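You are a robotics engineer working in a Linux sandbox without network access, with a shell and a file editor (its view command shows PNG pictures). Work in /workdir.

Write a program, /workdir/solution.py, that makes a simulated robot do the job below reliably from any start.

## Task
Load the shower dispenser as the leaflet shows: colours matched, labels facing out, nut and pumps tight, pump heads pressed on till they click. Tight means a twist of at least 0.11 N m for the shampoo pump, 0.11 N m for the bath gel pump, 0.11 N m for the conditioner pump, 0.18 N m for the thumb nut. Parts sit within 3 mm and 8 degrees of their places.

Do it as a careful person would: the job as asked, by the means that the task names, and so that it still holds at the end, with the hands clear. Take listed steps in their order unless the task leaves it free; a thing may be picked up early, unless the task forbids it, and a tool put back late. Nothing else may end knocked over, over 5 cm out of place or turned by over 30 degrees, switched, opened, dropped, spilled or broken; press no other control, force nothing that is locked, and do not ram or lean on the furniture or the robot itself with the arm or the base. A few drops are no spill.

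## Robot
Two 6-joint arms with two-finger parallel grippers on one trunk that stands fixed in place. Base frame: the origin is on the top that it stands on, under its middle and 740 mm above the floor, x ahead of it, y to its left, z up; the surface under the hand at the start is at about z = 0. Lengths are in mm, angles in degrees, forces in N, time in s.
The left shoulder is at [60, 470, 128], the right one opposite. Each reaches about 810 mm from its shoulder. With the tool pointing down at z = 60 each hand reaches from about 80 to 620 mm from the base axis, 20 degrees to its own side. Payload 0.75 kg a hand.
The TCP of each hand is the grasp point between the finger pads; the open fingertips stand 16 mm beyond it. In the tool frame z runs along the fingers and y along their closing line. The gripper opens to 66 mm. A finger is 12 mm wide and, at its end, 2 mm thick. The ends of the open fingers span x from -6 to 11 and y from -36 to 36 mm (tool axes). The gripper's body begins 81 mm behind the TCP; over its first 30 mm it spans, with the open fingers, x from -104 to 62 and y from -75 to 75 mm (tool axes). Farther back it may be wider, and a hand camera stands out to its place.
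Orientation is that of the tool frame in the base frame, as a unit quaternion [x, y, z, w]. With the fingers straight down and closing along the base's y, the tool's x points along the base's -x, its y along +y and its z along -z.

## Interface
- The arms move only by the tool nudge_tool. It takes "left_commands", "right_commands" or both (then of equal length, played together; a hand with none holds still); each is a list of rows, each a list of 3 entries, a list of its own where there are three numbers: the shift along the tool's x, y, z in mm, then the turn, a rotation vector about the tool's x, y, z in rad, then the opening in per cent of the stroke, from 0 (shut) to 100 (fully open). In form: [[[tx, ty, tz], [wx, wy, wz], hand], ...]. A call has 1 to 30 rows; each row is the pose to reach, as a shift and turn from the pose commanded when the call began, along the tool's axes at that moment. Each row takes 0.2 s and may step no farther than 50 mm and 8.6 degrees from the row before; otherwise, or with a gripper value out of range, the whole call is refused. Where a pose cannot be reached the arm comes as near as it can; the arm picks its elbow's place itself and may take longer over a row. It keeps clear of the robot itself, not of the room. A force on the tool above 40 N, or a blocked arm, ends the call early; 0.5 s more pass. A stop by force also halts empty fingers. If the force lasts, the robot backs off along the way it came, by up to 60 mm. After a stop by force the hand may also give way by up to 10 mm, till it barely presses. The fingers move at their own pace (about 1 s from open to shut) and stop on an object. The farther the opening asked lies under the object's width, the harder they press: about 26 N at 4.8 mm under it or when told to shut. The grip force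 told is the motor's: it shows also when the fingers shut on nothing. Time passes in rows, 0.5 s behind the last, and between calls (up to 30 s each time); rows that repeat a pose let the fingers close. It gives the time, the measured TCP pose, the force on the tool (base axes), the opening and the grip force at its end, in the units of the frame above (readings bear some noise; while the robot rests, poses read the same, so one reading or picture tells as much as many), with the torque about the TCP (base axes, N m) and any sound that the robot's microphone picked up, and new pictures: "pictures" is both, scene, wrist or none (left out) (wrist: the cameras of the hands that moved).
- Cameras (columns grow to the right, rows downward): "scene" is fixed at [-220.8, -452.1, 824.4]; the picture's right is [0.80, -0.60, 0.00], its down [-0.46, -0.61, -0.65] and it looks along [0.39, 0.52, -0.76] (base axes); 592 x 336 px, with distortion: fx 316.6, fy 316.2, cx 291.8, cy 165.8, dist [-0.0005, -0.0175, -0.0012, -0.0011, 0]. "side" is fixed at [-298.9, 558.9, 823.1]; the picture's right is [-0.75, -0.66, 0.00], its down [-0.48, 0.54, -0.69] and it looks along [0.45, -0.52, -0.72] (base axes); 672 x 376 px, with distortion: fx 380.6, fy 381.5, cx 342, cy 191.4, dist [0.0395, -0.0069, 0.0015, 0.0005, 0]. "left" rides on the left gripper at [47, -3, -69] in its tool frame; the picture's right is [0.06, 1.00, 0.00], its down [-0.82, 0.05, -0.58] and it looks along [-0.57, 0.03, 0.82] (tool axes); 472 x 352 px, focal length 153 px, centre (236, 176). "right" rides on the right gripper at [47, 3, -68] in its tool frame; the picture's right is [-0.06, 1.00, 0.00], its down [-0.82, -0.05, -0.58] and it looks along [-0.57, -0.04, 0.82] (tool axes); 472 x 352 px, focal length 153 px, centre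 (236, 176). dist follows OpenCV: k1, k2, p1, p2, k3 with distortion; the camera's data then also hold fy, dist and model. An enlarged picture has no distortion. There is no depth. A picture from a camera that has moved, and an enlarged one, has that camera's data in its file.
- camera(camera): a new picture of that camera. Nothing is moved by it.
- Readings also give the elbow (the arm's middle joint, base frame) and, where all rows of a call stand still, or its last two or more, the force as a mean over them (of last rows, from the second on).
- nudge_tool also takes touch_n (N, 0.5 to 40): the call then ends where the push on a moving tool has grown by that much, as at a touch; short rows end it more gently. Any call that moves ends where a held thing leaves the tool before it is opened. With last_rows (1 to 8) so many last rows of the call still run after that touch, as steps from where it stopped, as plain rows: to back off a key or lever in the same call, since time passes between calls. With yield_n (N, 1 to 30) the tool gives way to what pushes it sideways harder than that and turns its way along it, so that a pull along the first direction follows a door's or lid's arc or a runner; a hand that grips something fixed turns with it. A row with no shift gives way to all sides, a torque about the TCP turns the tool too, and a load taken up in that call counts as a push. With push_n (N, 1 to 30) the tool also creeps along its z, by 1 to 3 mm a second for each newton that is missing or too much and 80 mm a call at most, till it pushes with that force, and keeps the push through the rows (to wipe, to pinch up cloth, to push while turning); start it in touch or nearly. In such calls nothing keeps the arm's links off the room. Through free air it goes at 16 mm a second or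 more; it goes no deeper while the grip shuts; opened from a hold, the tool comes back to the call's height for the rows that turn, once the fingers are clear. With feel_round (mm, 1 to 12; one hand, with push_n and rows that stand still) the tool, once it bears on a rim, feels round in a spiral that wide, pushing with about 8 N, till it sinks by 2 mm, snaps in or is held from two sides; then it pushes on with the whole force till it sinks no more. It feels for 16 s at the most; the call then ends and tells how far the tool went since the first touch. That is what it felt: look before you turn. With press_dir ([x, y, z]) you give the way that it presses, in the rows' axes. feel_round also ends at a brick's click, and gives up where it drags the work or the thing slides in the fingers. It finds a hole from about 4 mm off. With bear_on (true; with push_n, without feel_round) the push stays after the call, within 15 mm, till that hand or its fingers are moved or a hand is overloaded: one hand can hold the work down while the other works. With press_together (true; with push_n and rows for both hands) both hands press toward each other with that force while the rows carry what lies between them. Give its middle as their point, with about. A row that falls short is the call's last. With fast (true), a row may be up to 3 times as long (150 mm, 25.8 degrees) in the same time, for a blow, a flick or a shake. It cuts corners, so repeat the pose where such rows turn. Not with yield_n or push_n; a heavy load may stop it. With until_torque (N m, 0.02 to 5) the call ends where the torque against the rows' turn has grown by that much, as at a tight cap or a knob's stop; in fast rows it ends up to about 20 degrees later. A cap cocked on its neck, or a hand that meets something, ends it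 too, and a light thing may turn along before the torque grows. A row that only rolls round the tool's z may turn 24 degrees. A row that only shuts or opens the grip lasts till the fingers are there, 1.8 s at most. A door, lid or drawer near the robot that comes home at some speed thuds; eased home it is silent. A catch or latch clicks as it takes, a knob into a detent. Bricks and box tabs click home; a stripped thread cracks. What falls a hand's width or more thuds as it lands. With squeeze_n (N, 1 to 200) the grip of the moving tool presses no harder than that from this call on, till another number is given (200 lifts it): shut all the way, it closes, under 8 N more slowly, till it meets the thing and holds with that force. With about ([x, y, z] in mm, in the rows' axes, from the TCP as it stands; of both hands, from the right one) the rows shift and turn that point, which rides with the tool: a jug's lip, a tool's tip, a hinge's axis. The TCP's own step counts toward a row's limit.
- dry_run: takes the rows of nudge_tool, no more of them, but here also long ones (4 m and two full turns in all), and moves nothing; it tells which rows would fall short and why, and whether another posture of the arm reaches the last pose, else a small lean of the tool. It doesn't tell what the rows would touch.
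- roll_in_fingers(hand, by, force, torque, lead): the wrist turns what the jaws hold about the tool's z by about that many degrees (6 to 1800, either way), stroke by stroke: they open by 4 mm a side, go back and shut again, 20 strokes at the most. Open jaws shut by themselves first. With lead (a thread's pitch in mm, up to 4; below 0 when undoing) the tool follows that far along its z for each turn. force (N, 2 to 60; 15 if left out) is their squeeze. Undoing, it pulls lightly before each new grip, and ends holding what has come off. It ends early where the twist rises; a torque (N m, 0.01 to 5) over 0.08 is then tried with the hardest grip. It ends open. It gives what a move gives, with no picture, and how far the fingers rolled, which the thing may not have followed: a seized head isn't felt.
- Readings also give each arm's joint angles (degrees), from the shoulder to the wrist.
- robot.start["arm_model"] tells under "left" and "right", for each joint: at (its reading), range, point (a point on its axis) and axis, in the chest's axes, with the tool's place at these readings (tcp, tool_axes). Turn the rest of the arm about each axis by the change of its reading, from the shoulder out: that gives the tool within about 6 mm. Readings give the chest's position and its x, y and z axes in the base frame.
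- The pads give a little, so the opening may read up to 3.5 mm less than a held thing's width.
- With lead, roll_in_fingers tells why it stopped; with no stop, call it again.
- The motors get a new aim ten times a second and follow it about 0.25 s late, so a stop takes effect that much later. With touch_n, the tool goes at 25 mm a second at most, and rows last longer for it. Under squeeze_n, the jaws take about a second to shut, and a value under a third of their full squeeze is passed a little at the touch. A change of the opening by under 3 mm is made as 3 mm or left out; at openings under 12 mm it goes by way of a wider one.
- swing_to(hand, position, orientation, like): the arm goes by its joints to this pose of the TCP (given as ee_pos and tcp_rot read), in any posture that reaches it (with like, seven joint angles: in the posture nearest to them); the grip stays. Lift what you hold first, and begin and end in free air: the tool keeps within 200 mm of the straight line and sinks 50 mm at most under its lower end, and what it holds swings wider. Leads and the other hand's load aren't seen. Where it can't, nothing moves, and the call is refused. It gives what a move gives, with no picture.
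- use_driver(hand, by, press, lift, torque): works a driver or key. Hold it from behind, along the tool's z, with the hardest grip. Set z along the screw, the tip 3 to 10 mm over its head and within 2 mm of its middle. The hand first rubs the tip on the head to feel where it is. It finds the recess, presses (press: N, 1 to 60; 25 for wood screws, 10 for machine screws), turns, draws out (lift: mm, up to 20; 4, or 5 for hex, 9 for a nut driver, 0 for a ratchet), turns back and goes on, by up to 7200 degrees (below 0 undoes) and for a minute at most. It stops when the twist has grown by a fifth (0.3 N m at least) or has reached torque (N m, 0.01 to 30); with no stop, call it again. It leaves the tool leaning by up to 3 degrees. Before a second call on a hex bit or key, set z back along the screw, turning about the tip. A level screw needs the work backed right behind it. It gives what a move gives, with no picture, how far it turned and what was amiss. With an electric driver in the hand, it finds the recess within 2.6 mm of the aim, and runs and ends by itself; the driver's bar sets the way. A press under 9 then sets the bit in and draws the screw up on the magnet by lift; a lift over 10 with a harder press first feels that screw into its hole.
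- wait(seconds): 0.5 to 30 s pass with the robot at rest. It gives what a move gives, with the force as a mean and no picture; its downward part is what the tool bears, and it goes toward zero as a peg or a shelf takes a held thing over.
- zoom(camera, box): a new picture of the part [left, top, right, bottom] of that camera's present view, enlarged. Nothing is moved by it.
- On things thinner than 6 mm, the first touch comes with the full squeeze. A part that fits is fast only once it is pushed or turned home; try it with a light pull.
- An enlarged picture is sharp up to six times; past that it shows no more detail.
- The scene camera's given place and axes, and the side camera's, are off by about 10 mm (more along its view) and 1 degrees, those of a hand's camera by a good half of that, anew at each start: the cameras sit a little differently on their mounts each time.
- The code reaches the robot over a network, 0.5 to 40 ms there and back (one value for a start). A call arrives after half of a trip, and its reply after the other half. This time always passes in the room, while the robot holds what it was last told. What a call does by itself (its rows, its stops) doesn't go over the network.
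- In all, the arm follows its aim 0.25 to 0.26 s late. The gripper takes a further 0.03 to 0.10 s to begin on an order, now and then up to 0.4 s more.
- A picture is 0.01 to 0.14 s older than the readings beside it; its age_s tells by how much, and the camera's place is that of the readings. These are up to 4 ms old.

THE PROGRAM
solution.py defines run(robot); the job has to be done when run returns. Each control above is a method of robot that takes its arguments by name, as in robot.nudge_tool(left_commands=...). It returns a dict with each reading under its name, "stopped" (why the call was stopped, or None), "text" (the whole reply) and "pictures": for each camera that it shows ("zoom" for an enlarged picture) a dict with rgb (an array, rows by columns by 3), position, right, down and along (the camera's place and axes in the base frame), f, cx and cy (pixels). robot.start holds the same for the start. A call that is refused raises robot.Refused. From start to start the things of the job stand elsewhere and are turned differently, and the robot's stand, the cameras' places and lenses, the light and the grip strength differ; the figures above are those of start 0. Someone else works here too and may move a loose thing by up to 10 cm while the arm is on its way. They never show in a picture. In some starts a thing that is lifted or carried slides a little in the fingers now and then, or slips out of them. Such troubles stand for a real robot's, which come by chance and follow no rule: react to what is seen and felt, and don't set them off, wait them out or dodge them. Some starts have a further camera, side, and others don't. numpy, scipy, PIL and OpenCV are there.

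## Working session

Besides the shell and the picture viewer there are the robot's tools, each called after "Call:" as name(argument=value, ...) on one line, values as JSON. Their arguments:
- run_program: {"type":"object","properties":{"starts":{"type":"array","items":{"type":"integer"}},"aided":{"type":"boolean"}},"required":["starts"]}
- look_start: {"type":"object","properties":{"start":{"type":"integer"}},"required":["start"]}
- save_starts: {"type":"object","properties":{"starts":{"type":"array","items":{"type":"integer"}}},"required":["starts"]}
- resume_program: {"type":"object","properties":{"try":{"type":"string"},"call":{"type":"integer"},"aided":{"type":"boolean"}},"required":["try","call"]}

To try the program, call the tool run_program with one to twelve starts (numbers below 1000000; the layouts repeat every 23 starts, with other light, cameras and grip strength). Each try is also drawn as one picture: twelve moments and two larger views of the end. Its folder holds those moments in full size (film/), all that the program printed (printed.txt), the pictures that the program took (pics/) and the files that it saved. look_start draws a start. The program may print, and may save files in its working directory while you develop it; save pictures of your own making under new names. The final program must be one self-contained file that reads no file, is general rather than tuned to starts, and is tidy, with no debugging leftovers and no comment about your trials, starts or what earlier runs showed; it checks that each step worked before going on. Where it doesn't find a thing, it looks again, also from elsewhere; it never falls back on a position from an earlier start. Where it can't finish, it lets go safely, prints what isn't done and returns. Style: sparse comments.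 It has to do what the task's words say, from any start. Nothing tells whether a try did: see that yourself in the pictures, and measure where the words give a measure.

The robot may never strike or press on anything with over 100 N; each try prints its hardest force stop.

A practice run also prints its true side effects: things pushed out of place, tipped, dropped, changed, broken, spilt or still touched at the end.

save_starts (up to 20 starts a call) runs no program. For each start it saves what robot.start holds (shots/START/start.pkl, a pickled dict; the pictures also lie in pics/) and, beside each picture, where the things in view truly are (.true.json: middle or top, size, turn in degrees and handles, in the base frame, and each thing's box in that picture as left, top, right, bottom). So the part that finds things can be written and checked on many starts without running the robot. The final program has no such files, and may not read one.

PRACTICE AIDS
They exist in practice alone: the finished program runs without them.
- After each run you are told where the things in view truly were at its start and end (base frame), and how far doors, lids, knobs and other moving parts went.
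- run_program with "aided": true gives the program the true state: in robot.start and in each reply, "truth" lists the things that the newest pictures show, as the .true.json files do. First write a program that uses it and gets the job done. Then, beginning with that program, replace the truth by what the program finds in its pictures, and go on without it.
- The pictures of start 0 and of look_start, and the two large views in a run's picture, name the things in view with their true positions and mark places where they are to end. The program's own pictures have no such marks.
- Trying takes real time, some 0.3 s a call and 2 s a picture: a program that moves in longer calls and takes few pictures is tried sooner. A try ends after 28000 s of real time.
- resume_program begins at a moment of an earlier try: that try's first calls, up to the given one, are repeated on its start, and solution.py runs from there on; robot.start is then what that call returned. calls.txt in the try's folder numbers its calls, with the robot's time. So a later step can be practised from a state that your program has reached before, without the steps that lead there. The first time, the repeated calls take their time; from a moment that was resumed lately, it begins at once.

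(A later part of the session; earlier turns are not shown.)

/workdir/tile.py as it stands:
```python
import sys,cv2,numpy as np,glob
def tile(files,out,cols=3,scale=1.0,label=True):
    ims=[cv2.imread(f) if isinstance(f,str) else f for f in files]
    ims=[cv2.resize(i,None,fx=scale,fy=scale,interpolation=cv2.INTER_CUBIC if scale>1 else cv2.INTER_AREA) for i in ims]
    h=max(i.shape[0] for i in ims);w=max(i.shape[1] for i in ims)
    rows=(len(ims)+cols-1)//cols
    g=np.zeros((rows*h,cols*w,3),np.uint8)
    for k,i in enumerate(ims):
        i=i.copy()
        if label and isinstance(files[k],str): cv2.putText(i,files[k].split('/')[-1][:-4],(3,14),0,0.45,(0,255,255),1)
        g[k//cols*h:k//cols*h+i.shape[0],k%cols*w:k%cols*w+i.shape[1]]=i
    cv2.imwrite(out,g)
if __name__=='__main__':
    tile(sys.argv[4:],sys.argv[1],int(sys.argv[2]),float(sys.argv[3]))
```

```bash
cd /workdir; cat > tmp/showlog.py <<'E'
import sys,pickle; sys.path[:0]=['src','.']
import numpy as np,cv2
from tile import tile
L=pickle.load(open(sys.argv[1]+'/log.pkl','rb'))
for i,(n,k,r,note) in enumerate(L):
    if n=='nudge_tool' and (r['stopped'] or 'short' in r['text']): print(i,note,r['text'][:700])
E
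for s in 22 4 0; do echo $s; python3 tmp/showlog.py runs/009_start$s; done
```

```text
22
77 {'name': 'thumb nut'} time_s: 52.9
left_ee_pos: [261.3, 328.5, 264.0]
left_tcp_rot: [0.0, 1.0, 0.004, -0.006]
left_ft_force: [4.3, -3.4, 2.4]
left_torque: [0.1, 0.0, 0.03]
left_opening: 65.9
left_gripper_force: 0.1
left_joint angles: [35.1, -20.4, 0.0, 104.0, 0.1, 97.3, 35.0]
left_elbow: [20.1, 498.0, 430.0]
right_ee_pos: [139.9, -264.0, 191.9]
right_tcp_rot: [0.84, 0.393, 0.225, -0.299]
right_ft_force: [3.6, 3.1, 4.0]
right_torque: [-0.1, 0.13, 0.09]
right_opening: 65.9
right_gripper_force: 0.1
right_joint angles: [54.0, -55.3, 0.0, 147.6, 22.1, 48.4, 175.0]
right_elbow: [-64.8, -641.9, 348.0]
right hand out of reach, approached as far as the arm can: row 4 (row 4: joint 6 at its end (1 is at the shoulder); shor
80 {'name': 'thumb nut'} time_s: 53.7
left_ee_pos: [261.3, 328.6, 263.9]
left_tcp_rot: [0.0, 1.0, 0.004, -0.006]
left_ft_force: [3.9, -3.6, 2.2]
left_torque: [0.05, -0.05, 0.01]
left_opening: 65.9
left_gripper_force: 0.1
left_joint angles: [35.0, -20.5, 0.0, 104.0, 0.1, 97.3, 35.0]
left_elbow: [20.1, 498.0, 430.0]
right_ee_pos: [141.2, -264.0, 190.2]
right_tcp_rot: [0.841, 0.394, 0.224, -0.296]
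right_ft_force: [-1.2, -2.7, -2.4]
right_torque: [0.13, -0.07, -0.09]
right_opening: 65.9
right_gripper_force: 0.1
right_joint angles: [53.9, -54.9, 0.0, 147.7, 22.0, 48.3, 174.9]
right_elbow: [-64.1, -640.9, 348.9]
right hand out of reach, approached as far as the arm can: row 1 (row 1: joint 6 at its end (1 is at the should
86 {'name': 'shampoo pump head'} time_s: 57.8
left_ee_pos: [261.3, 328.8, 263.7]
left_tcp_rot: [0.0, 1.0, 0.004, -0.006]
left_ft_force: [3.3, -2.7, 2.4]
left_torque: [0.05, -0.04, 0.04]
left_opening: 65.9
left_gripper_force: 0.1
left_joint angles: [35.0, -20.5, 0.0, 104.1, 0.1, 97.3, 35.0]
left_elbow: [20.1, 498.0, 430.0]
right_ee_pos: [152.5, -281.1, 162.1]
right_tcp_rot: [0.824, -0.131, -0.004, -0.551]
right_ft_force: [3.8, -2.3, 3.3]
right_torque: [-0.06, 0.05, 0.22]
right_opening: 65.9
right_gripper_force: 0.0
right_joint angles: [6.5, -56.0, 0.0, 166.4, 72.2, 68.9, 175.5]
right_elbow: [-154.1, -493.9, 344.9]
right hand out of reach, approached as far as the arm can: row 8 (row 8: joint 6 at its end (1 is at the shoulde
89 {'name': 'shampoo pump head'} time_s: 58.5
left_ee_pos: [261.3, 328.8, 263.7]
left_tcp_rot: [0.0, 1.0, 0.004, -0.006]
left_ft_force: [3.6, -3.5, 1.5]
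left_torque: [0.05, -0.02, 0.03]
left_opening: 65.9
left_gripper_force: 0.0
left_joint angles: [35.0, -20.5, 0.0, 104.1, 0.1, 97.3, 35.0]
left_elbow: [20.1, 498.0, 430.0]
right_ee_pos: [147.3, -284.6, 154.4]
right_tcp_rot: [0.832, -0.118, 0.019, -0.542]
right_ft_force: [5.2, 2.2, 2.2]
right_torque: [0.09, 0.02, -0.08]
right_opening: 65.9
right_gripper_force: 0.1
right_joint angles: [6.4, -59.9, 0.0, 168.1, 70.5, 67.9, 175.2]
right_elbow: [-168.0, -495.9, 330.0]
right hand out of reach, approached as far as the arm can: row 1 (row 1: joint 6 at its end (1 is at the shoulder)
92 {'name': 'shampoo pump head'} time_s: 59.6
left_ee_pos: [261.3, 328.8, 263.7]
left_tcp_rot: [0.0, 1.0, 0.004, -0.006]
left_ft_force: [2.7, -2.1, 2.1]
left_torque: [0.05, -0.02, 0.02]
left_opening: 65.9
left_gripper_force: 0.1
left_joint angles: [35.0, -20.5, 0.0, 104.1, 0.1, 97.3, 35.0]
left_elbow: [20.1, 498.0, 430.0]
right_ee_pos: [147.8, -285.7, 152.2]
right_tcp_rot: [0.832, -0.125, 0.012, -0.54]
right_ft_force: [-6.6, 0.2, 0.8]
right_torque: [-0.1, -0.04, -0.07]
right_opening: 65.9
right_gripper_force: 0.2
right_joint angles: [5.4, -59.0, 0.0, 168.1, 70.3, 68.8, 175.1]
right_elbow: [-165.0, -491.1, 334.2]
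right hand out of reach, approached as far as the arm can: row 1 (row 1: joint 6 at its end (1 is at the shoulder
95 {'name': 'shampoo pump head'} time_s: 60.4
left_ee_pos: [261.2, 328.9, 263.7]
left_tcp_rot: [0.0, 1.0, 0.004, -0.006]
left_ft_force: [3.5, -2.7, 1.2]
left_torque: [0.04, 0.01, 0.05]
left_opening: 65.9
left_gripper_force: 0.1
left_joint angles: [35.0, -20.5, 0.0, 104.1, 0.1, 97.3, 35.0]
left_elbow: [19.2, 498.2, 430.1]
right_ee_pos: [147.0, -285.8, 152.5]
right_tcp_rot: [0.831, -0.125, 0.007, -0.542]
right_ft_force: [-7.0, 1.3, -2.8]
right_torque: [-0.21, -0.14, -0.15]
right_opening: 65.9
right_gripper_force: 0.0
right_joint angles: [4.9, -58.8, 0.0, 168.1, 70.3, 69.6, 175.0]
right_elbow: [-164.9, -488.8, 335.1]
right hand out of reach, approached as far as the arm can: row 1 (row 1: joint 6 at its end (1 is at the should
98 {'name': 'shampoo pump head'} time_s: 61.2
left_ee_pos: [261.2, 328.9, 263.7]
left_tcp_rot: [0.0, 1.0, 0.004, -0.006]
left_ft_force: [2.7, -1.1, 1.7]
left_torque: [0.04, -0.01, 0.01]
left_opening: 65.9
left_gripper_force: 0.0
left_joint angles: [35.0, -20.5, 0.0, 104.1, 0.1, 97.3, 35.0]
left_elbow: [19.2, 498.2, 430.1]
right_ee_pos: [156.2, -291.1, 143.7]
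right_tcp_rot: [0.825, -0.098, 0.027, -0.555]
right_ft_force: [-2.7, 1.2, 4.3]
right_torque: [-0.19, -0.02, -0.03]
right_opening: 65.9
right_gripper_force: 0.1
right_joint angles: [-2.8, -52.2, 0.0, 169.8, 72.5, 74.1, 160.2]
right_elbow: [-140.0, -459.9, 358.9]
right hand out of reach, approached as far as the arm can: row 1 (row 1: the arm would meet the robot's body; 
104 {'name': 'bath gel pump head'} time_s: 67.2
left_ee_pos: [261.0, 329.1, 263.7]
left_tcp_rot: [0.0, 1.0, 0.004, -0.006]
left_ft_force: [1.9, -1.7, 0.9]
left_torque: [0.08, -0.01, 0.0]
left_opening: 65.9
left_gripper_force: 0.1
left_joint angles: [35.0, -20.6, 0.0, 104.1, 0.1, 97.3, 35.0]
left_elbow: [19.0, 498.8, 430.0]
right_ee_pos: [103.2, -78.0, 474.9]
right_tcp_rot: [0.076, 0.953, 0.218, -0.195]
right_ft_force: [-1.3, -5.3, -5.2]
right_torque: [0.13, -0.02, -0.15]
right_opening: 65.9
right_gripper_force: 0.1
right_joint angles: [69.9, 18.9, 0.0, 15.5, 33.4, 120.9, 102.7]
right_elbow: [113.0, -326.1, 393.1]
right hand out of reach, approached as far as the arm can: row 9 (row 9: the arm is stretched; short by 13.0 mm an
107 {'name': 'bath gel pump head'} time_s: 69.8
left_ee_pos: [261.0, 329.1, 263.8]
left_tcp_rot: [0.0, 1.0, 0.004, -0.006]
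left_ft_force: [2.4, -2.1, 1.1]
left_torque: [0.07, -0.06, 0.0]
left_opening: 65.9
left_gripper_force: 0.1
left_joint angles: [35.0, -20.6, 0.0, 104.2, 0.1, 97.3, 35.0]
left_elbow: [19.0, 498.8, 430.0]
right_ee_pos: [1.7, -162.0, 414.1]
right_tcp_rot: [0.566, 0.645, 0.28, -0.431]
right_ft_force: [1.8, 4.8, 6.9]
right_torque: [-0.24, 0.04, 0.05]
right_opening: 65.9
right_gripper_force: 0.1
right_joint angles: [94.4, -38.7, 0.0, 107.5, 12.9, 50.4, 174.5]
right_elbow: [71.1, -611.1, 399.1]
right hand out of reach, approached as far as the arm can: row 10 (row 10: joint 6 at its end (1 is at the shoulder); sh
110 {'name': 'bath gel pump head'} time_s: 70.6
left_ee_pos: [260.9, 329.1, 263.8]
left_tcp_rot: [0.0, 1.0, 0.004, -0.006]
left_ft_force: [1.9, -1.5, 1.5]
left_torque: [0.03, 0.02, 0.04]
left_opening: 65.9
left_gripper_force: 0.1
left_joint angles: [35.0, -20.6, 0.0, 104.2, 0.1, 97.3, 35.0]
left_elbow: [19.0, 498.8, 430.0]
right_ee_pos: [1.9, -162.0, 413.7]
right_tcp_rot: [0.566, 0.644, 0.28, -0.431]
right_ft_force: [-0.1, 4.1, 5.2]
right_torque: [-0.14, -0.1, 0.02]
right_opening: 65.9
right_gripper_force: 0.1
right_joint angles: [94.4, -38.8, 0.0, 107.6, 12.8, 50.4, 174.6]
right_elbow: [71.1, -611.1, 399.1]
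right hand out of reach, approached as far as the arm can: row 1 (row 1: joint 6 at its end (1 is at the shoulder); sho
4
83 {'name': 'thumb nut'} time_s: 57.8
left_ee_pos: [261.2, 330.5, 267.2]
left_tcp_rot: [0.002, 1.0, 0.003, -0.003]
left_ft_force: [-2.3, 1.7, -2.4]
left_torque: [-0.14, -0.07, -0.02]
left_opening: 66.0
left_gripper_force: 0.2
left_joint angles: [34.7, -20.8, 0.0, 103.6, 0.0, 97.8, 34.5]
left_elbow: [17.9, 498.9, 430.0]
right_ee_pos: [13.9, -195.6, 179.2]
right_tcp_rot: [0.385, 0.883, 0.269, 0.011]
right_ft_force: [3.5, -5.3, -5.9]
right_torque: [0.11, 0.19, 0.1]
right_opening: 66.0
right_gripper_force: 0.1
right_joint angles: [116.7, -28.0, 0.0, 131.7, -28.6, 59.5, 174.9]
right_elbow: [100.2, -549.2, 421.0]
right hand out of reach, approached as far as the arm can: row 12 (row 12: joint 6 at its end (1 is at the sho
0
104 {'name': 'bath gel pump head'} time_s: 83.1
left_ee_pos: [259.3, 332.1, 264.3]
left_tcp_rot: [0.0, 1.0, 0.005, -0.006]
left_ft_force: [1.1, -1.5, 0.8]
left_torque: [0.01, -0.05, 0.0]
left_opening: 65.9
left_gripper_force: 0.0
left_joint angles: [34.7, -21.1, 0.0, 104.4, 0.0, 97.6, 34.6]
left_elbow: [17.1, 499.9, 429.0]
right_ee_pos: [-119.6, -389.2, 176.4]
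right_tcp_rot: [0.838, -0.499, 0.057, -0.216]
right_ft_force: [5.4, 0.4, -5.1]
right_torque: [-0.12, 0.29, 0.05]
right_opening: 65.9
right_gripper_force: 0.1
right_joint angles: [175.3, -20.3, 0.0, 124.5, -19.2, 93.1, 58.7]
right_elbow: [107.8, -474.1, 430.0]
right hand out of reach, approached as far as the arm can: row 10 (row 10: joint 1 at its end (1 is at the shoul
110 {'name': 'bath gel pump head'} time_s: 89.1
left_ee_pos: [259.3, 332.1, 264.5]
left_tcp_rot: [0.0, 1.0, 0.004, -0.006]
left_ft_force: [0.3, -0.4, -0.6]
left_torque: [0.02, 0.01, 0.01]
left_opening: 65.9
left_gripper_force: 0.0
left_joint angles: [34.7, -21.1, 0.0, 104.4, 0.0, 97.6, 34.6]
left_elbow: [17.1, 499.9, 429.0]
right_ee_pos: [81.0, -374.4, 179.0]
right_tcp_rot: [0.314, 0.903, 0.169, -0.24]
right_ft_force: [4.2, 1.4, 2.1]
right_torque: [-0.05, -0.23, -0.15]
right_opening: 65.9
right_gripper_force: 0.1
right_joint angles: [2.8, -55.5, 0.0, 146.1, 29.7, 107.3, 45.5]
right_elbow: [-153.0, -480.0, 347.0]
right hand out of reach, approached as far as the arm can: row 4 (row 4: the arm would meet the robot's body; short
116 {'name': 'conditioner pump'} time_s: 93.6
left_ee_pos: [259.2, 332.2, 264.6]
left_tcp_rot: [0.0, 1.0, 0.004, -0.005]
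left_ft_force: [0.5, -0.4, -0.4]
left_torque: [0.04, -0.04, 0.01]
left_opening: 65.9
left_gripper_force: 0.0
left_joint angles: [34.7, -21.1, 0.0, 104.4, 0.0, 97.6, 34.6]
left_elbow: [17.1, 499.9, 429.0]
right_ee_pos: [126.9, -184.0, 134.9]
right_tcp_rot: [0.852, 0.448, -0.231, -0.143]
right_ft_force: [-3.0, -7.0, -0.5]
right_torque: [-0.11, 0.24, 0.08]
right_opening: 65.9
right_gripper_force: 0.0
right_joint angles: [58.4, -1.1, 0.0, 115.6, 27.9, 82.4, 175.0]
right_elbow: [88.0, -424.0, 429.1]
right hand out of reach, approached as far as the arm can: row 9 (row 9: joint 6 at its end (1 is at the shoulde
119 {'name': 'conditioner pump'} time_s: 94.3
left_ee_pos: [259.2, 332.2, 264.6]
left_tcp_rot: [0.0, 1.0, 0.004, -0.005]
left_ft_force: [0.4, -1.0, 0.1]
left_torque: [-0.02, 0.0, 0.01]
left_opening: 65.9
left_gripper_force: 0.0
left_joint angles: [34.7, -21.1, 0.0, 104.4, 0.0, 97.6, 34.6]
left_elbow: [17.1, 499.9, 429.0]
right_ee_pos: [127.5, -183.2, 134.8]
right_tcp_rot: [0.853, 0.444, -0.232, -0.145]
right_ft_force: [-1.8, -3.2, 0.7]
right_torque: [-0.16, 0.07, 0.12]
right_opening: 65.9
right_gripper_force: 0.0
right_joint angles: [58.2, -1.0, 0.0, 115.5, 28.2, 82.3, 175.2]
right_elbow: [88.0, -424.0, 429.1]
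right hand out of reach, approached as far as the arm can: row 1 (row 1: joint 6 at its end (1 is at the shoulder);
122 {'name': 'conditioner pump'} time_s: 95.7
left_ee_pos: [259.2, 332.2, 264.6]
left_tcp_rot: [0.0, 1.0, 0.004, -0.005]
left_ft_force: [1.3, -0.4, -0.3]
left_torque: [0.05, -0.02, -0.02]
left_opening: 65.9
left_gripper_force: 0.1
left_joint angles: [34.7, -21.2, 0.0, 104.4, 0.0, 97.6, 34.6]
left_elbow: [17.1, 499.9, 429.0]
right_ee_pos: [108.0, -186.0, 134.3]
right_tcp_rot: [0.803, 0.585, -0.08, -0.077]
right_ft_force: [2.6, 8.1, 1.7]
right_torque: [-0.23, 0.16, -0.02]
right_opening: 65.9
right_gripper_force: 0.1
right_joint angles: [71.7, -9.1, 0.0, 119.5, 13.2, 72.4, 175.2]
right_elbow: [63.9, -459.1, 433.9]
right hand out of reach, approached as far as the arm can: row 4 (row 4: joint 6 at its end (1 is at the shoulder)
125 {'name': 'conditioner pump'} time_s: 96.5
left_ee_pos: [259.2, 332.2, 264.6]
left_tcp_rot: [0.0, 1.0, 0.004, -0.005]
left_ft_force: [0.8, -0.1, 0.2]
left_torque: [0.02, -0.05, 0.02]
left_opening: 65.9
left_gripper_force: 0.0
left_joint angles: [34.7, -21.2, 0.0, 104.4, 0.0, 97.6, 34.6]
left_elbow: [17.1, 499.9, 429.0]
right_ee_pos: [108.2, -187.6, 133.0]
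right_tcp_rot: [0.805, 0.582, -0.081, -0.077]
right_ft_force: [2.9, 8.4, 0.9]
right_torque: [-0.24, -0.01, 0.1]
right_opening: 65.9
right_gripper_force: 0.1
right_joint angles: [71.6, -9.3, 0.0, 119.9, 13.2, 72.1, 175.5]
right_elbow: [63.2, -459.9, 434.0]
right hand out of reach, approached as far as the arm can: row 1 (row 1: joint 6 at its end (1 is at the shoulder); 
128 {'name': 'conditioner pump'} time_s: 97.3
left_ee_pos: [259.2, 332.2, 264.6]
left_tcp_rot: [0.0, 1.0, 0.004, -0.005]
left_ft_force: [0.9, -0.4, -0.5]
left_torque: [-0.02, -0.02, 0.01]
left_opening: 65.9
left_gripper_force: 0.1
left_joint angles: [34.7, -21.2, 0.0, 104.4, 0.0, 97.6, 34.6]
left_elbow: [17.1, 499.9, 429.0]
right_ee_pos: [108.4, -187.6, 132.9]
right_tcp_rot: [0.806, 0.582, -0.08, -0.077]
right_ft_force: [3.3, 5.7, 1.0]
right_torque: [-0.27, 0.03, 0.11]
right_opening: 65.9
right_gripper_force: 0.1
right_joint angles: [71.6, -9.3, 0.0, 120.0, 13.2, 72.1, 175.5]
right_elbow: [63.2, -459.9, 434.0]
right hand out of reach, approached as far as the arm can: row 1 (row 1: joint 6 at its end (1 is at the shoulder);
131 {'name': 'bath gel pump'} time_s: 99.2
left_ee_pos: [259.2, 332.2, 264.7]
left_tcp_rot: [0.0, 1.0, 0.004, -0.005]
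left_ft_force: [0.6, -0.5, 0.0]
left_torque: [-0.01, -0.03, 0.01]
left_opening: 65.9
left_gripper_force: 0.1
left_joint angles: [34.7, -21.2, 0.0, 104.4, 0.0, 97.6, 34.6]
left_elbow: [17.1, 499.9, 429.0]
right_ee_pos: [141.7, -207.1, 98.5]
right_tcp_rot: [0.607, 0.761, 0.109, -0.202]
right_ft_force: [-5.2, -4.4, -1.5]
right_torque: [0.16, -0.23, -0.12]
right_opening: 65.6
right_gripper_force: 0.1
right_joint angles: [57.2, -19.3, 0.0, 140.1, 30.1, 47.6, 116.0]
right_elbow: [36.9, -505.9, 431.1]
right joints allow a turn about the tool's z of: [60.0, -290.0]
chest position: [-0.0, 0.0, 128.0]
chest axes: [
137 {'name': 'bath gel pump'} time_s: 102.5
left_ee_pos: [259.2, 332.2, 264.7]
left_tcp_rot: [0.0, 1.0, 0.004, -0.005]
left_ft_force: [2.2, -1.1, 0.1]
left_torque: [-0.01, -0.03, 0.04]
left_opening: 65.9
left_gripper_force: 0.0
left_joint angles: [34.7, -21.2, 0.0, 104.4, 0.0, 97.6, 34.6]
left_elbow: [17.1, 499.9, 429.0]
right_ee_pos: [105.6, -175.8, 143.1]
right_tcp_rot: [0.846, 0.471, 0.019, -0.248]
right_ft_force: [4.0, 6.3, 1.3]
right_torque: [-0.16, 0.21, 0.09]
right_opening: 65.9
right_gripper_force: 0.1
right_joint angles: [67.5, -21.6, 0.0, 133.3, 27.0, 51.1, 175.3]
right_elbow: [39.0, -521.0, 429.0]
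right hand out of reach, approached as far as the arm can: row 7 (row 7: joint 6 at its end (1 is at the shoulder)
140 {'name': 'bath gel pump'} time_s: 103.3
left_ee_pos: [259.2, 332.2, 264.7]
left_tcp_rot: [0.0, 1.0, 0.004, -0.005]
left_ft_force: [1.4, -0.8, 0.0]
left_torque: [-0.01, 0.0, 0.02]
left_opening: 65.9
left_gripper_force: 0.0
left_joint angles: [34.7, -21.2, 0.0, 104.4, 0.0, 97.6, 34.6]
left_elbow: [17.1, 499.9, 429.0]
right_ee_pos: [105.0, -177.2, 142.2]
right_tcp_rot: [0.847, 0.47, 0.02, -0.248]
right_ft_force: [3.5, 6.9, 1.9]
right_torque: [-0.27, 0.06, 0.12]
right_opening: 65.9
right_gripper_force: 0.1
right_joint angles: [67.5, -21.9, 0.0, 133.8, 27.0, 50.8, 175.4]
right_elbow: [38.1, -522.9, 429.0]
right hand out of reach, approached as far as the arm can: row 1 (row 1: joint 6 at its end (1 is at the shoulder); sh
143 {'name': 'bath gel pump'} time_s: 106.3
left_ee_pos: [259.1, 332.3, 264.8]
left_tcp_rot: [0.0, 1.0, 0.004, -0.005]
left_ft_force: [0.4, -1.1, -0.5]
left_torque: [0.01, -0.04, 0.04]
left_opening: 65.9
left_gripper_force: 0.1
left_joint angles: [34.7, -21.2, 0.0, 104.4, 0.0, 97.6, 34.6]
left_elbow: [16.0, 499.9, 429.0]
right_ee_pos: [116.5, -123.9, 131.0]
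right_tcp_rot: [0.39, 0.854, 0.137, -0.316]
right_ft_force: [2.0, 2.6, 5.2]
right_torque: [-0.43, -0.5, -0.46]
right_opening: 65.9
right_gripper_force: 0.0
right_joint angles: [60.3, -6.0, 0.0, 125.8, 47.7, 56.3, 83.0]
right_elbow: [74.1, -446.2, 433.0]
right joints allow a turn about the tool's z of: [90.0, -250.0]
chest position: [-0.0, 0.0, 128.0]
chest axes: [[1.0
```

View /workdir/runs/009_start0/film.png

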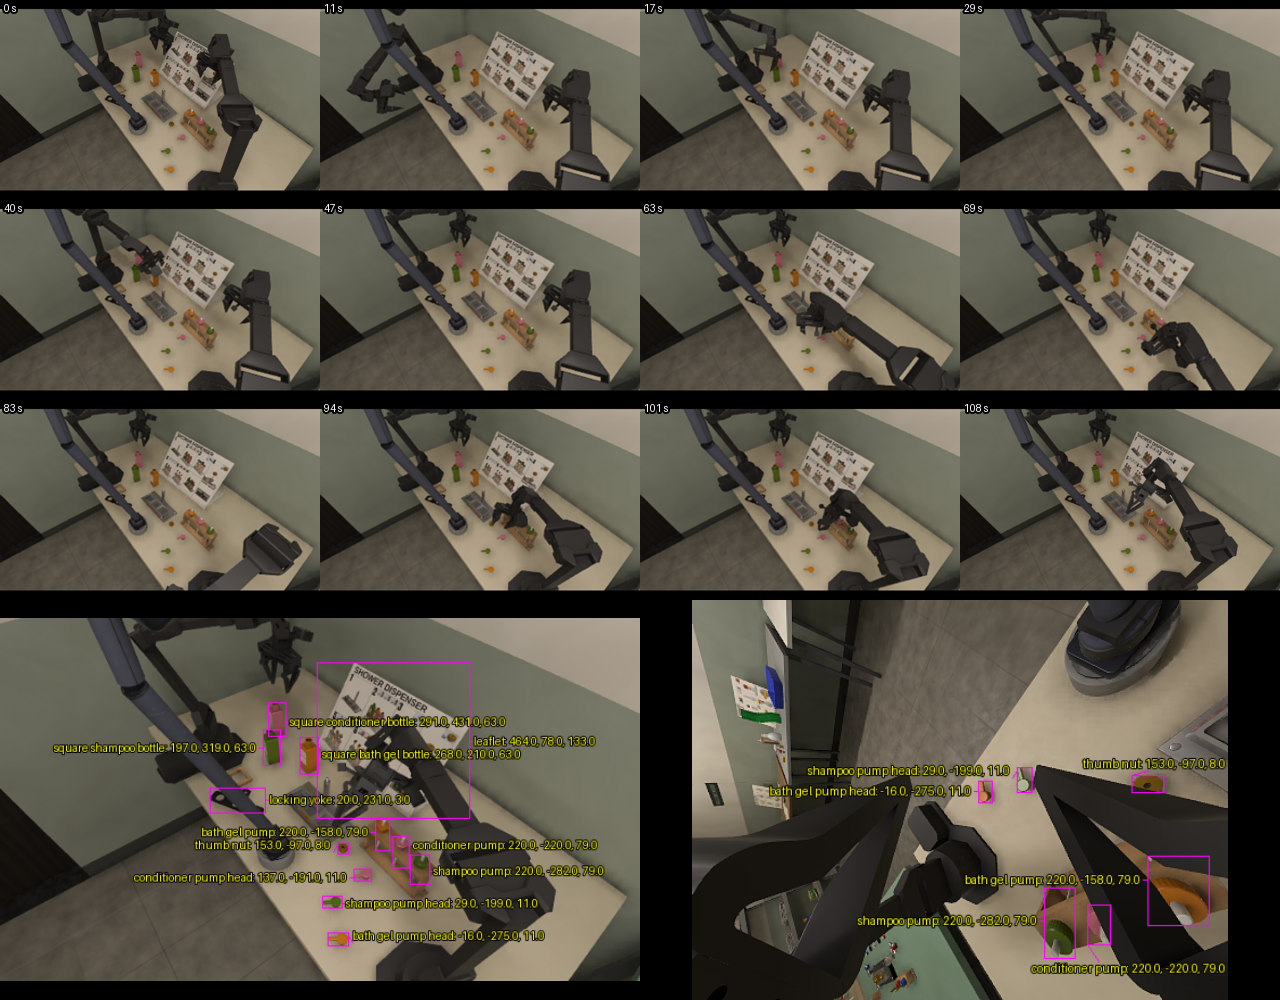

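```bash
cd /workdir; cat > tmp/zooms.py <<'E'
import sys,pickle; sys.path[:0]=['src','.']
import numpy as np,cv2
from tile import tile
pat,cams,cols,scale=sys.argv[1],sys.argv[2].split(','),int(sys.argv[3]),float(sys.argv[4]); out=[]
for d in sys.argv[5:]:
    L=pickle.load(open(d+'/log.pkl','rb'))
    for i,(n,k,r,note) in enumerate(L):
        if n=='zoom' and k['camera'] in cams and any(note.get('name','').endswith(p) for p in pat.split(',')):
            im=np.ascontiguousarray(np.clip(r['pictures']['zoom']['rgb'][...,::-1]*1.25,0,255).astype(np.uint8)); cv2.putText(im,d[-2:]+':%d'%i,(3,14),0,0.5,(0,255,255),1); out.append(im)
tile(out,'tmp/a.png',cols,scale)
E
python3 tmp/zooms.py yoke left 4 0.8 runs/009_start22 runs/009_start4 runs/009_start0
```

```text
(no output)
```

View /workdir/tmp/a.png

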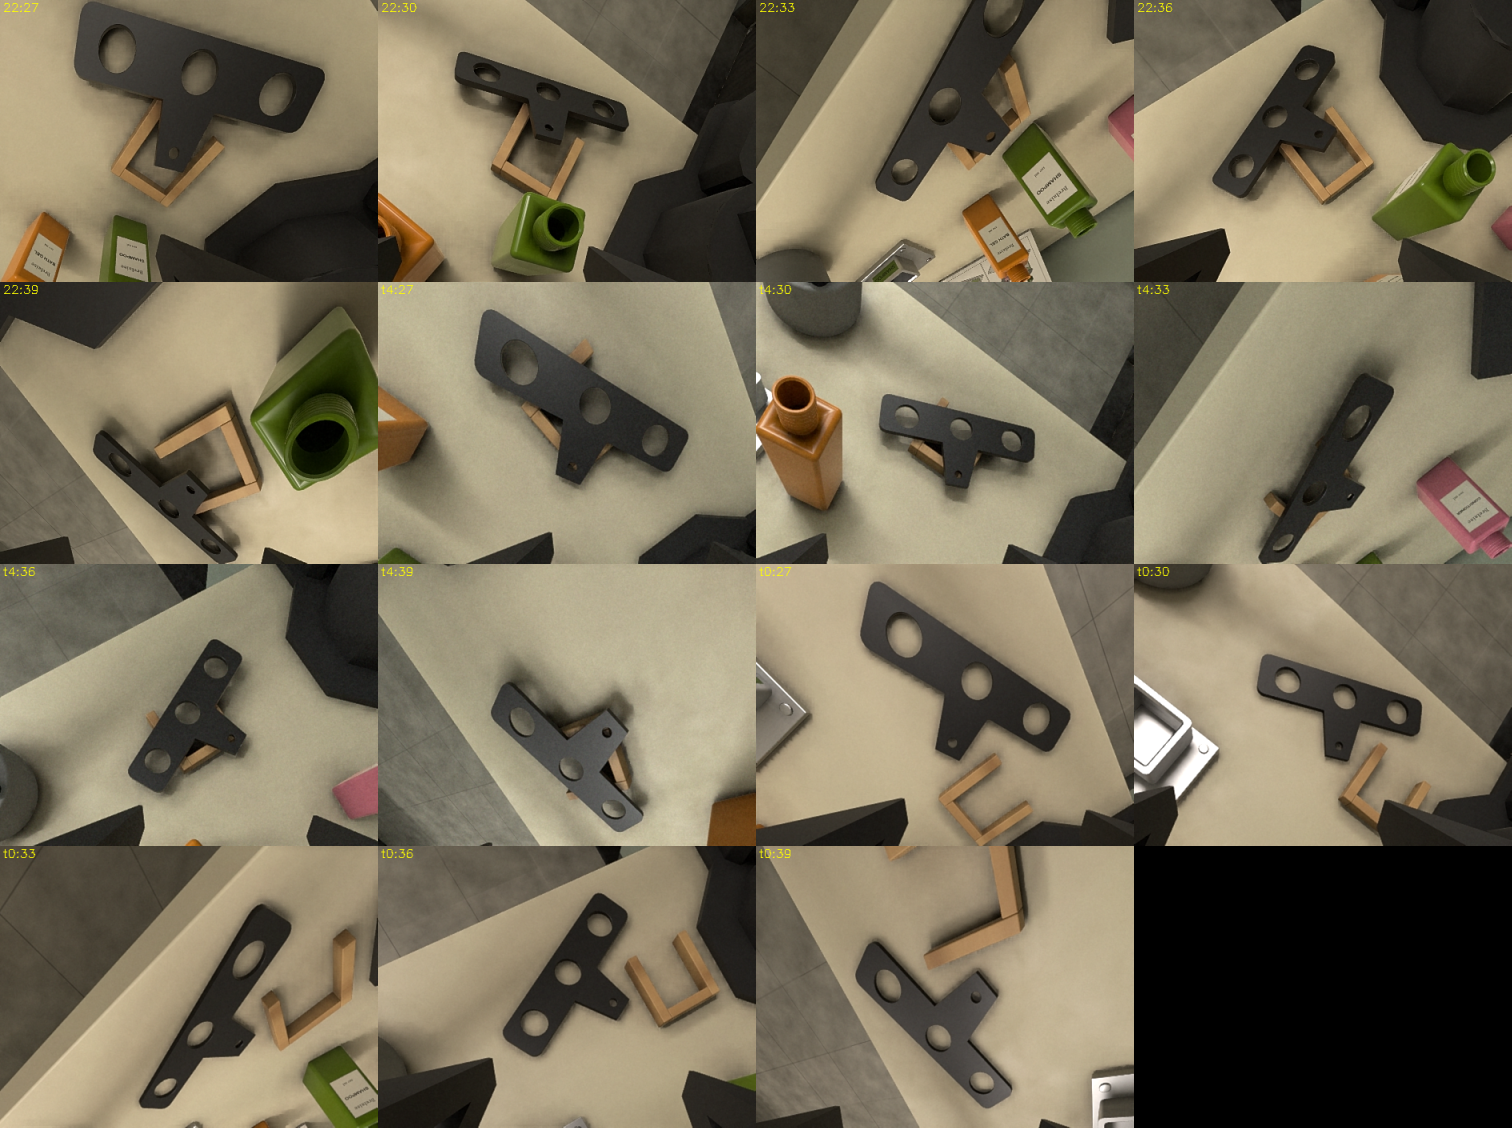

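```bash
cd /workdir; python3 tmp/zooms.py "bottle" left 4 0.8 runs/009_start22 runs/009_start0; cp tmp/a.png tmp/b.png;  python3 tmp/zooms.py "nut,head,pump" right 6 0.55 runs/009_start22 runs/009_start4 runs/009_start0
```

```text
(no output)
```

View /workdir/tmp/b.png

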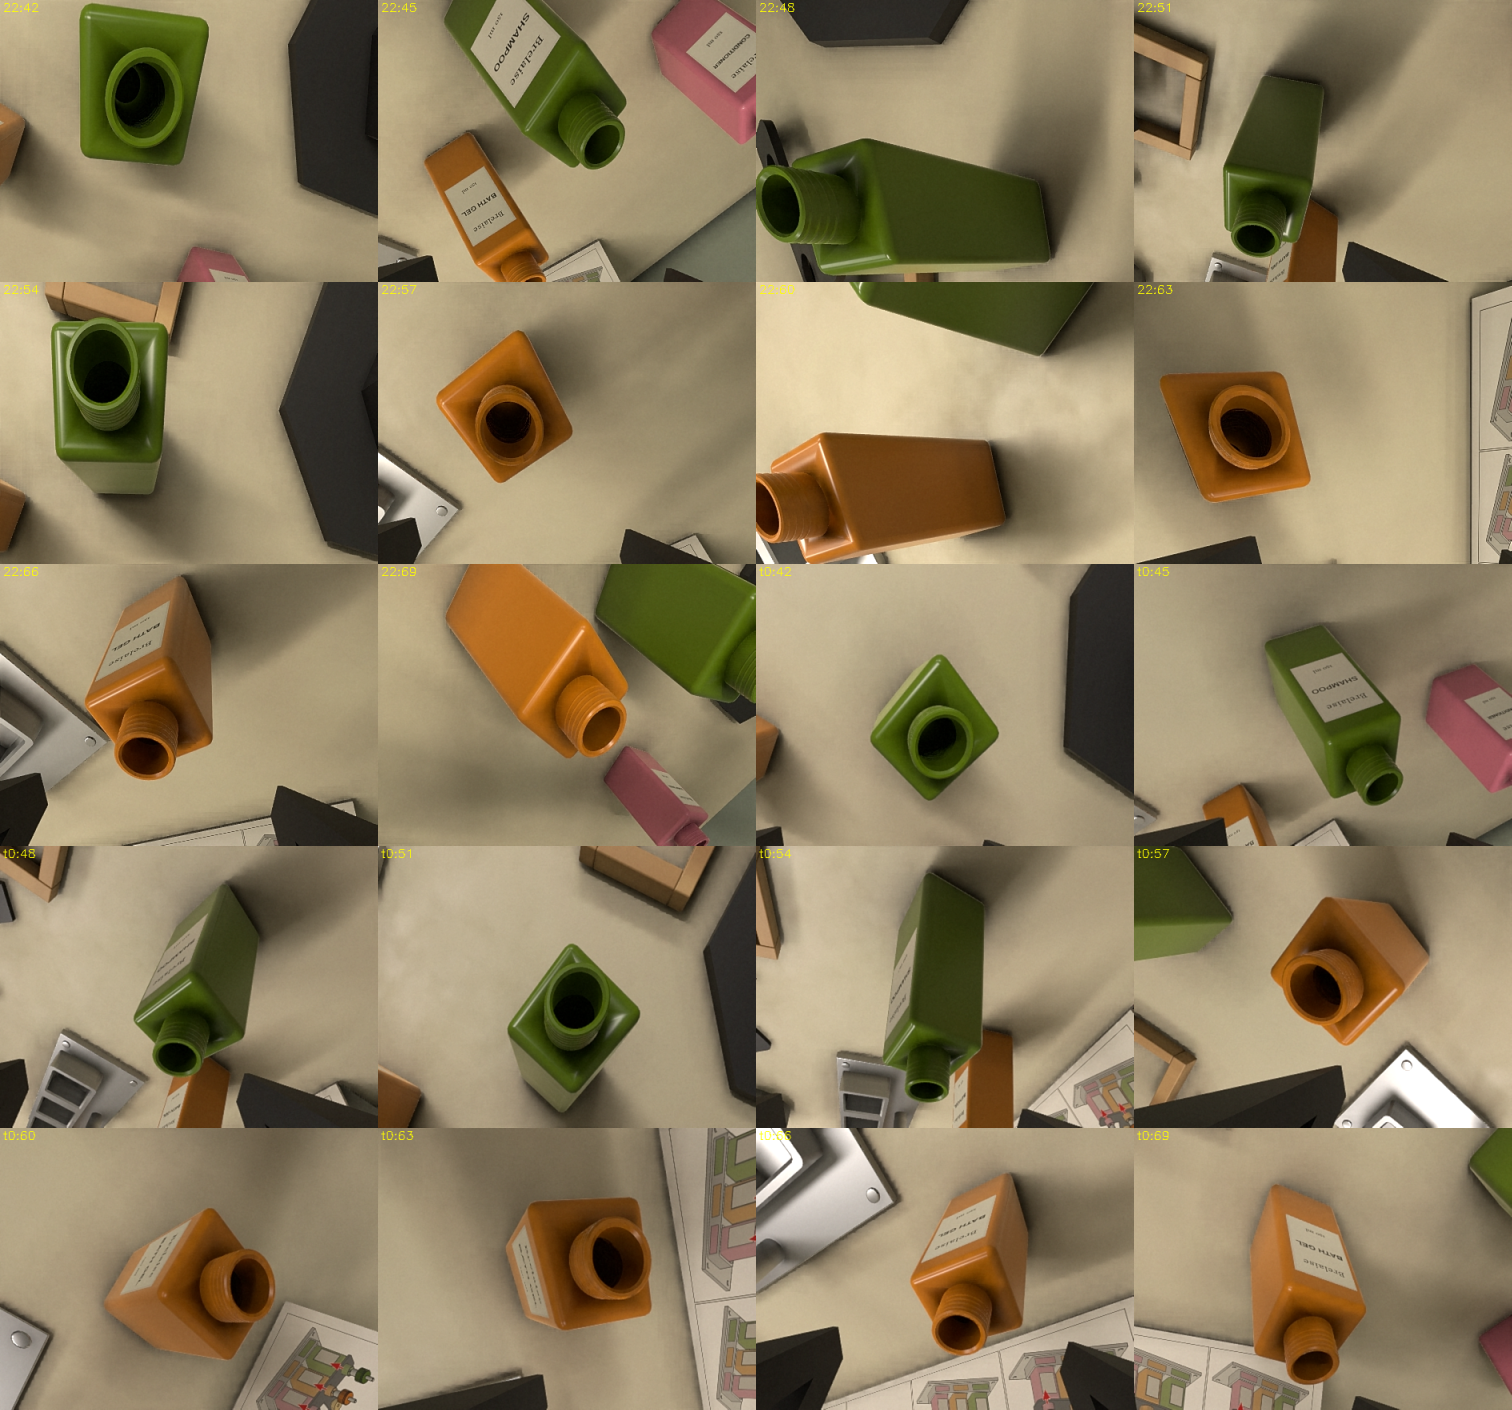

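View /workdir/tmp/a.png

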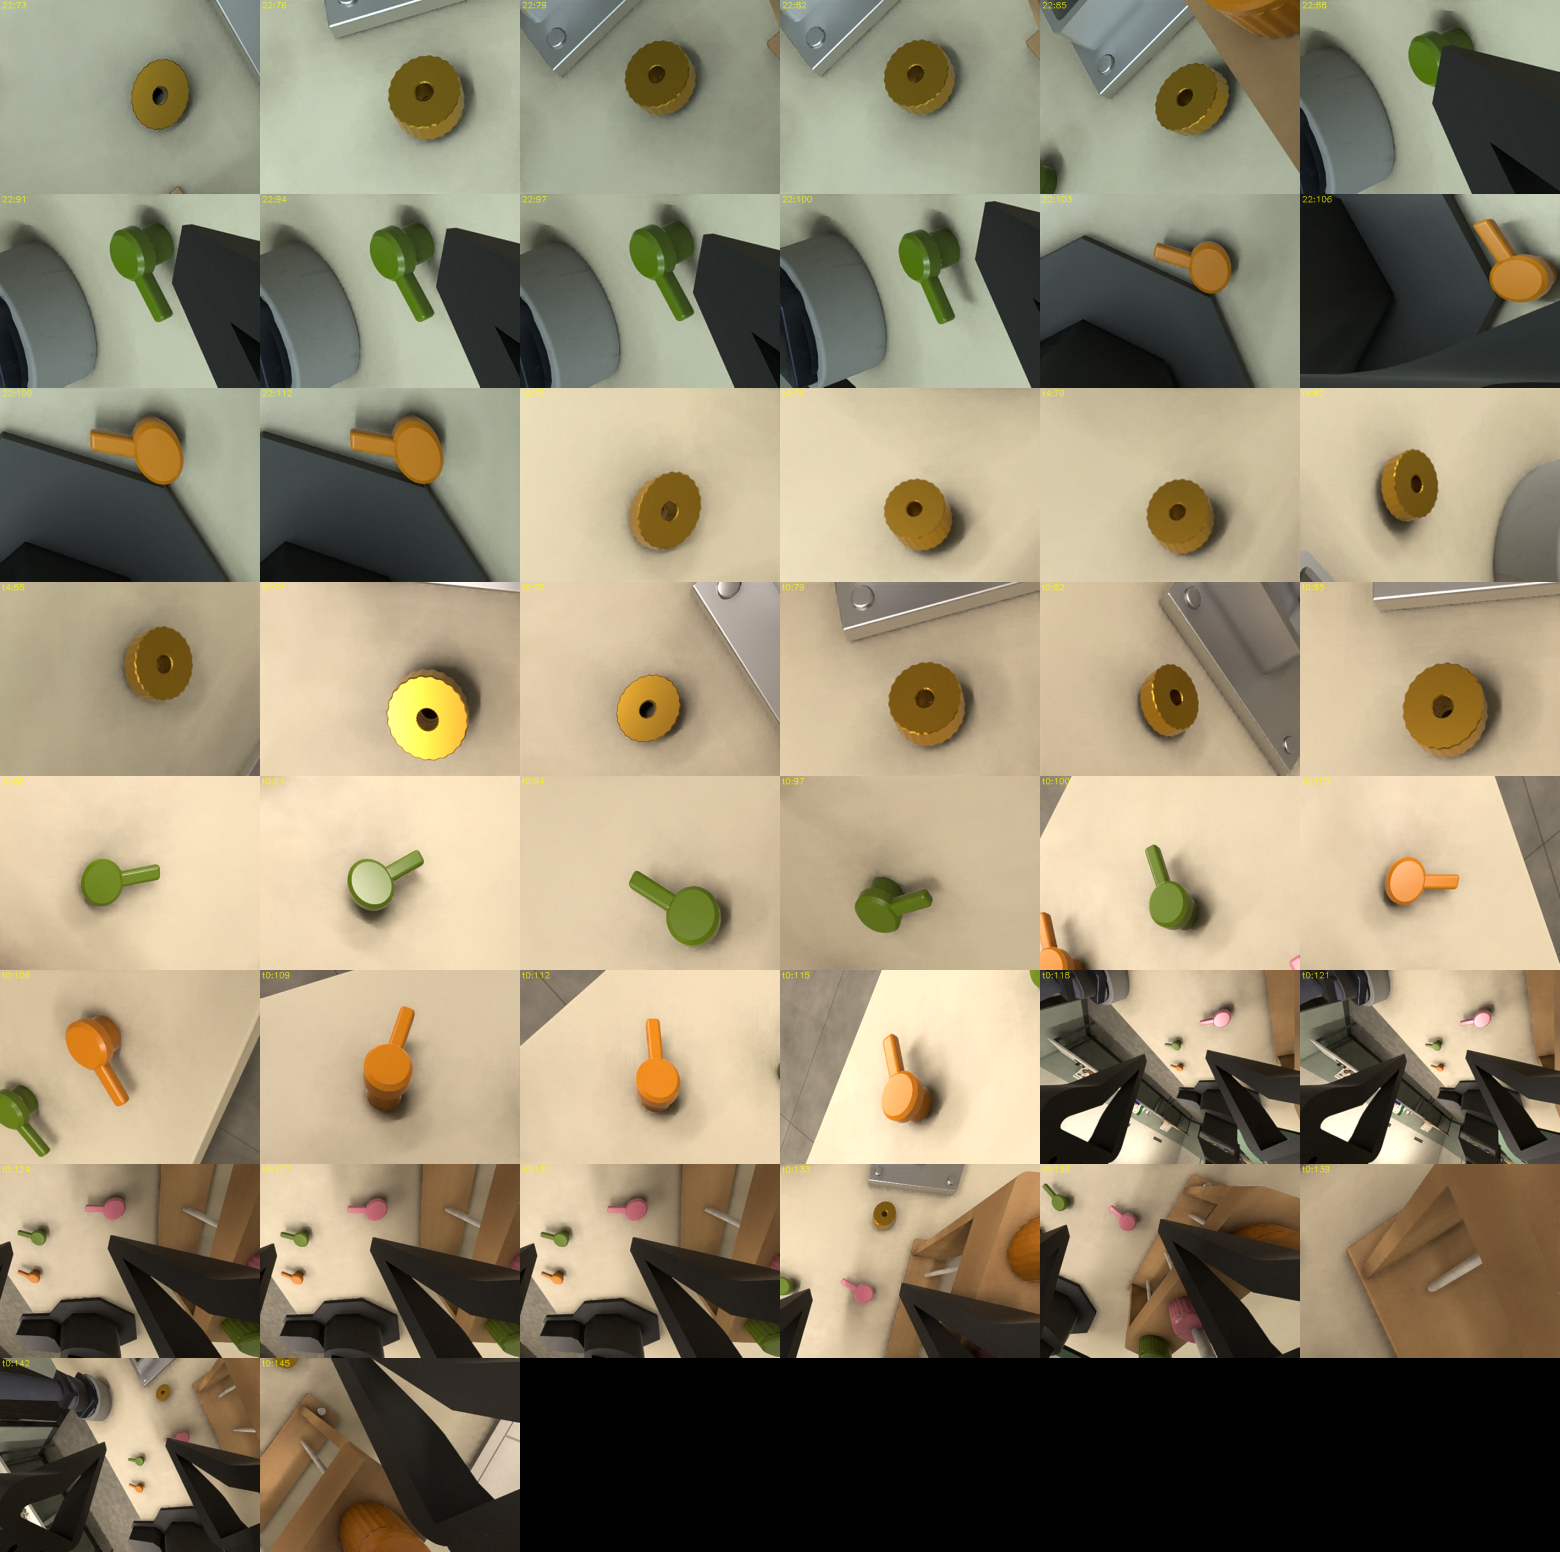

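```bash
cd /workdir; python3 tmp/zooms.py "conditioner pump,shampoo pump head,nut" scene,side 3 0.75 runs/009_start22 ; cp tmp/a.png tmp/b.png; python3 - <<'E'
import sys,pickle; sys.path[:0]=['src','.']
import numpy as np,cv2
from tile import tile
L=pickle.load(open('runs/008_start0/log.pkl','rb')); out=[]
for i,(n,k,r,note) in enumerate(L):
    if n=='zoom' and k['box'][0]==156 and k['camera']=='right':
        for p in(L[i-1][2]['pictures']['right'],r['pictures']['zoom']):
            im=np.ascontiguousarray((255*(p['rgb'][...,::-1]/255.)**0.55).astype(np.uint8)); cv2.putText(im,'%.1f'%L[i-2][2]['right_opening'],(3,14),0,0.5,(0,255,255),1); out.append(im)
tile(out[0::2][:4:1]+out[1::2][1:5],'tmp/a.png',4,0.85)
E
```

```text
(no output)
```

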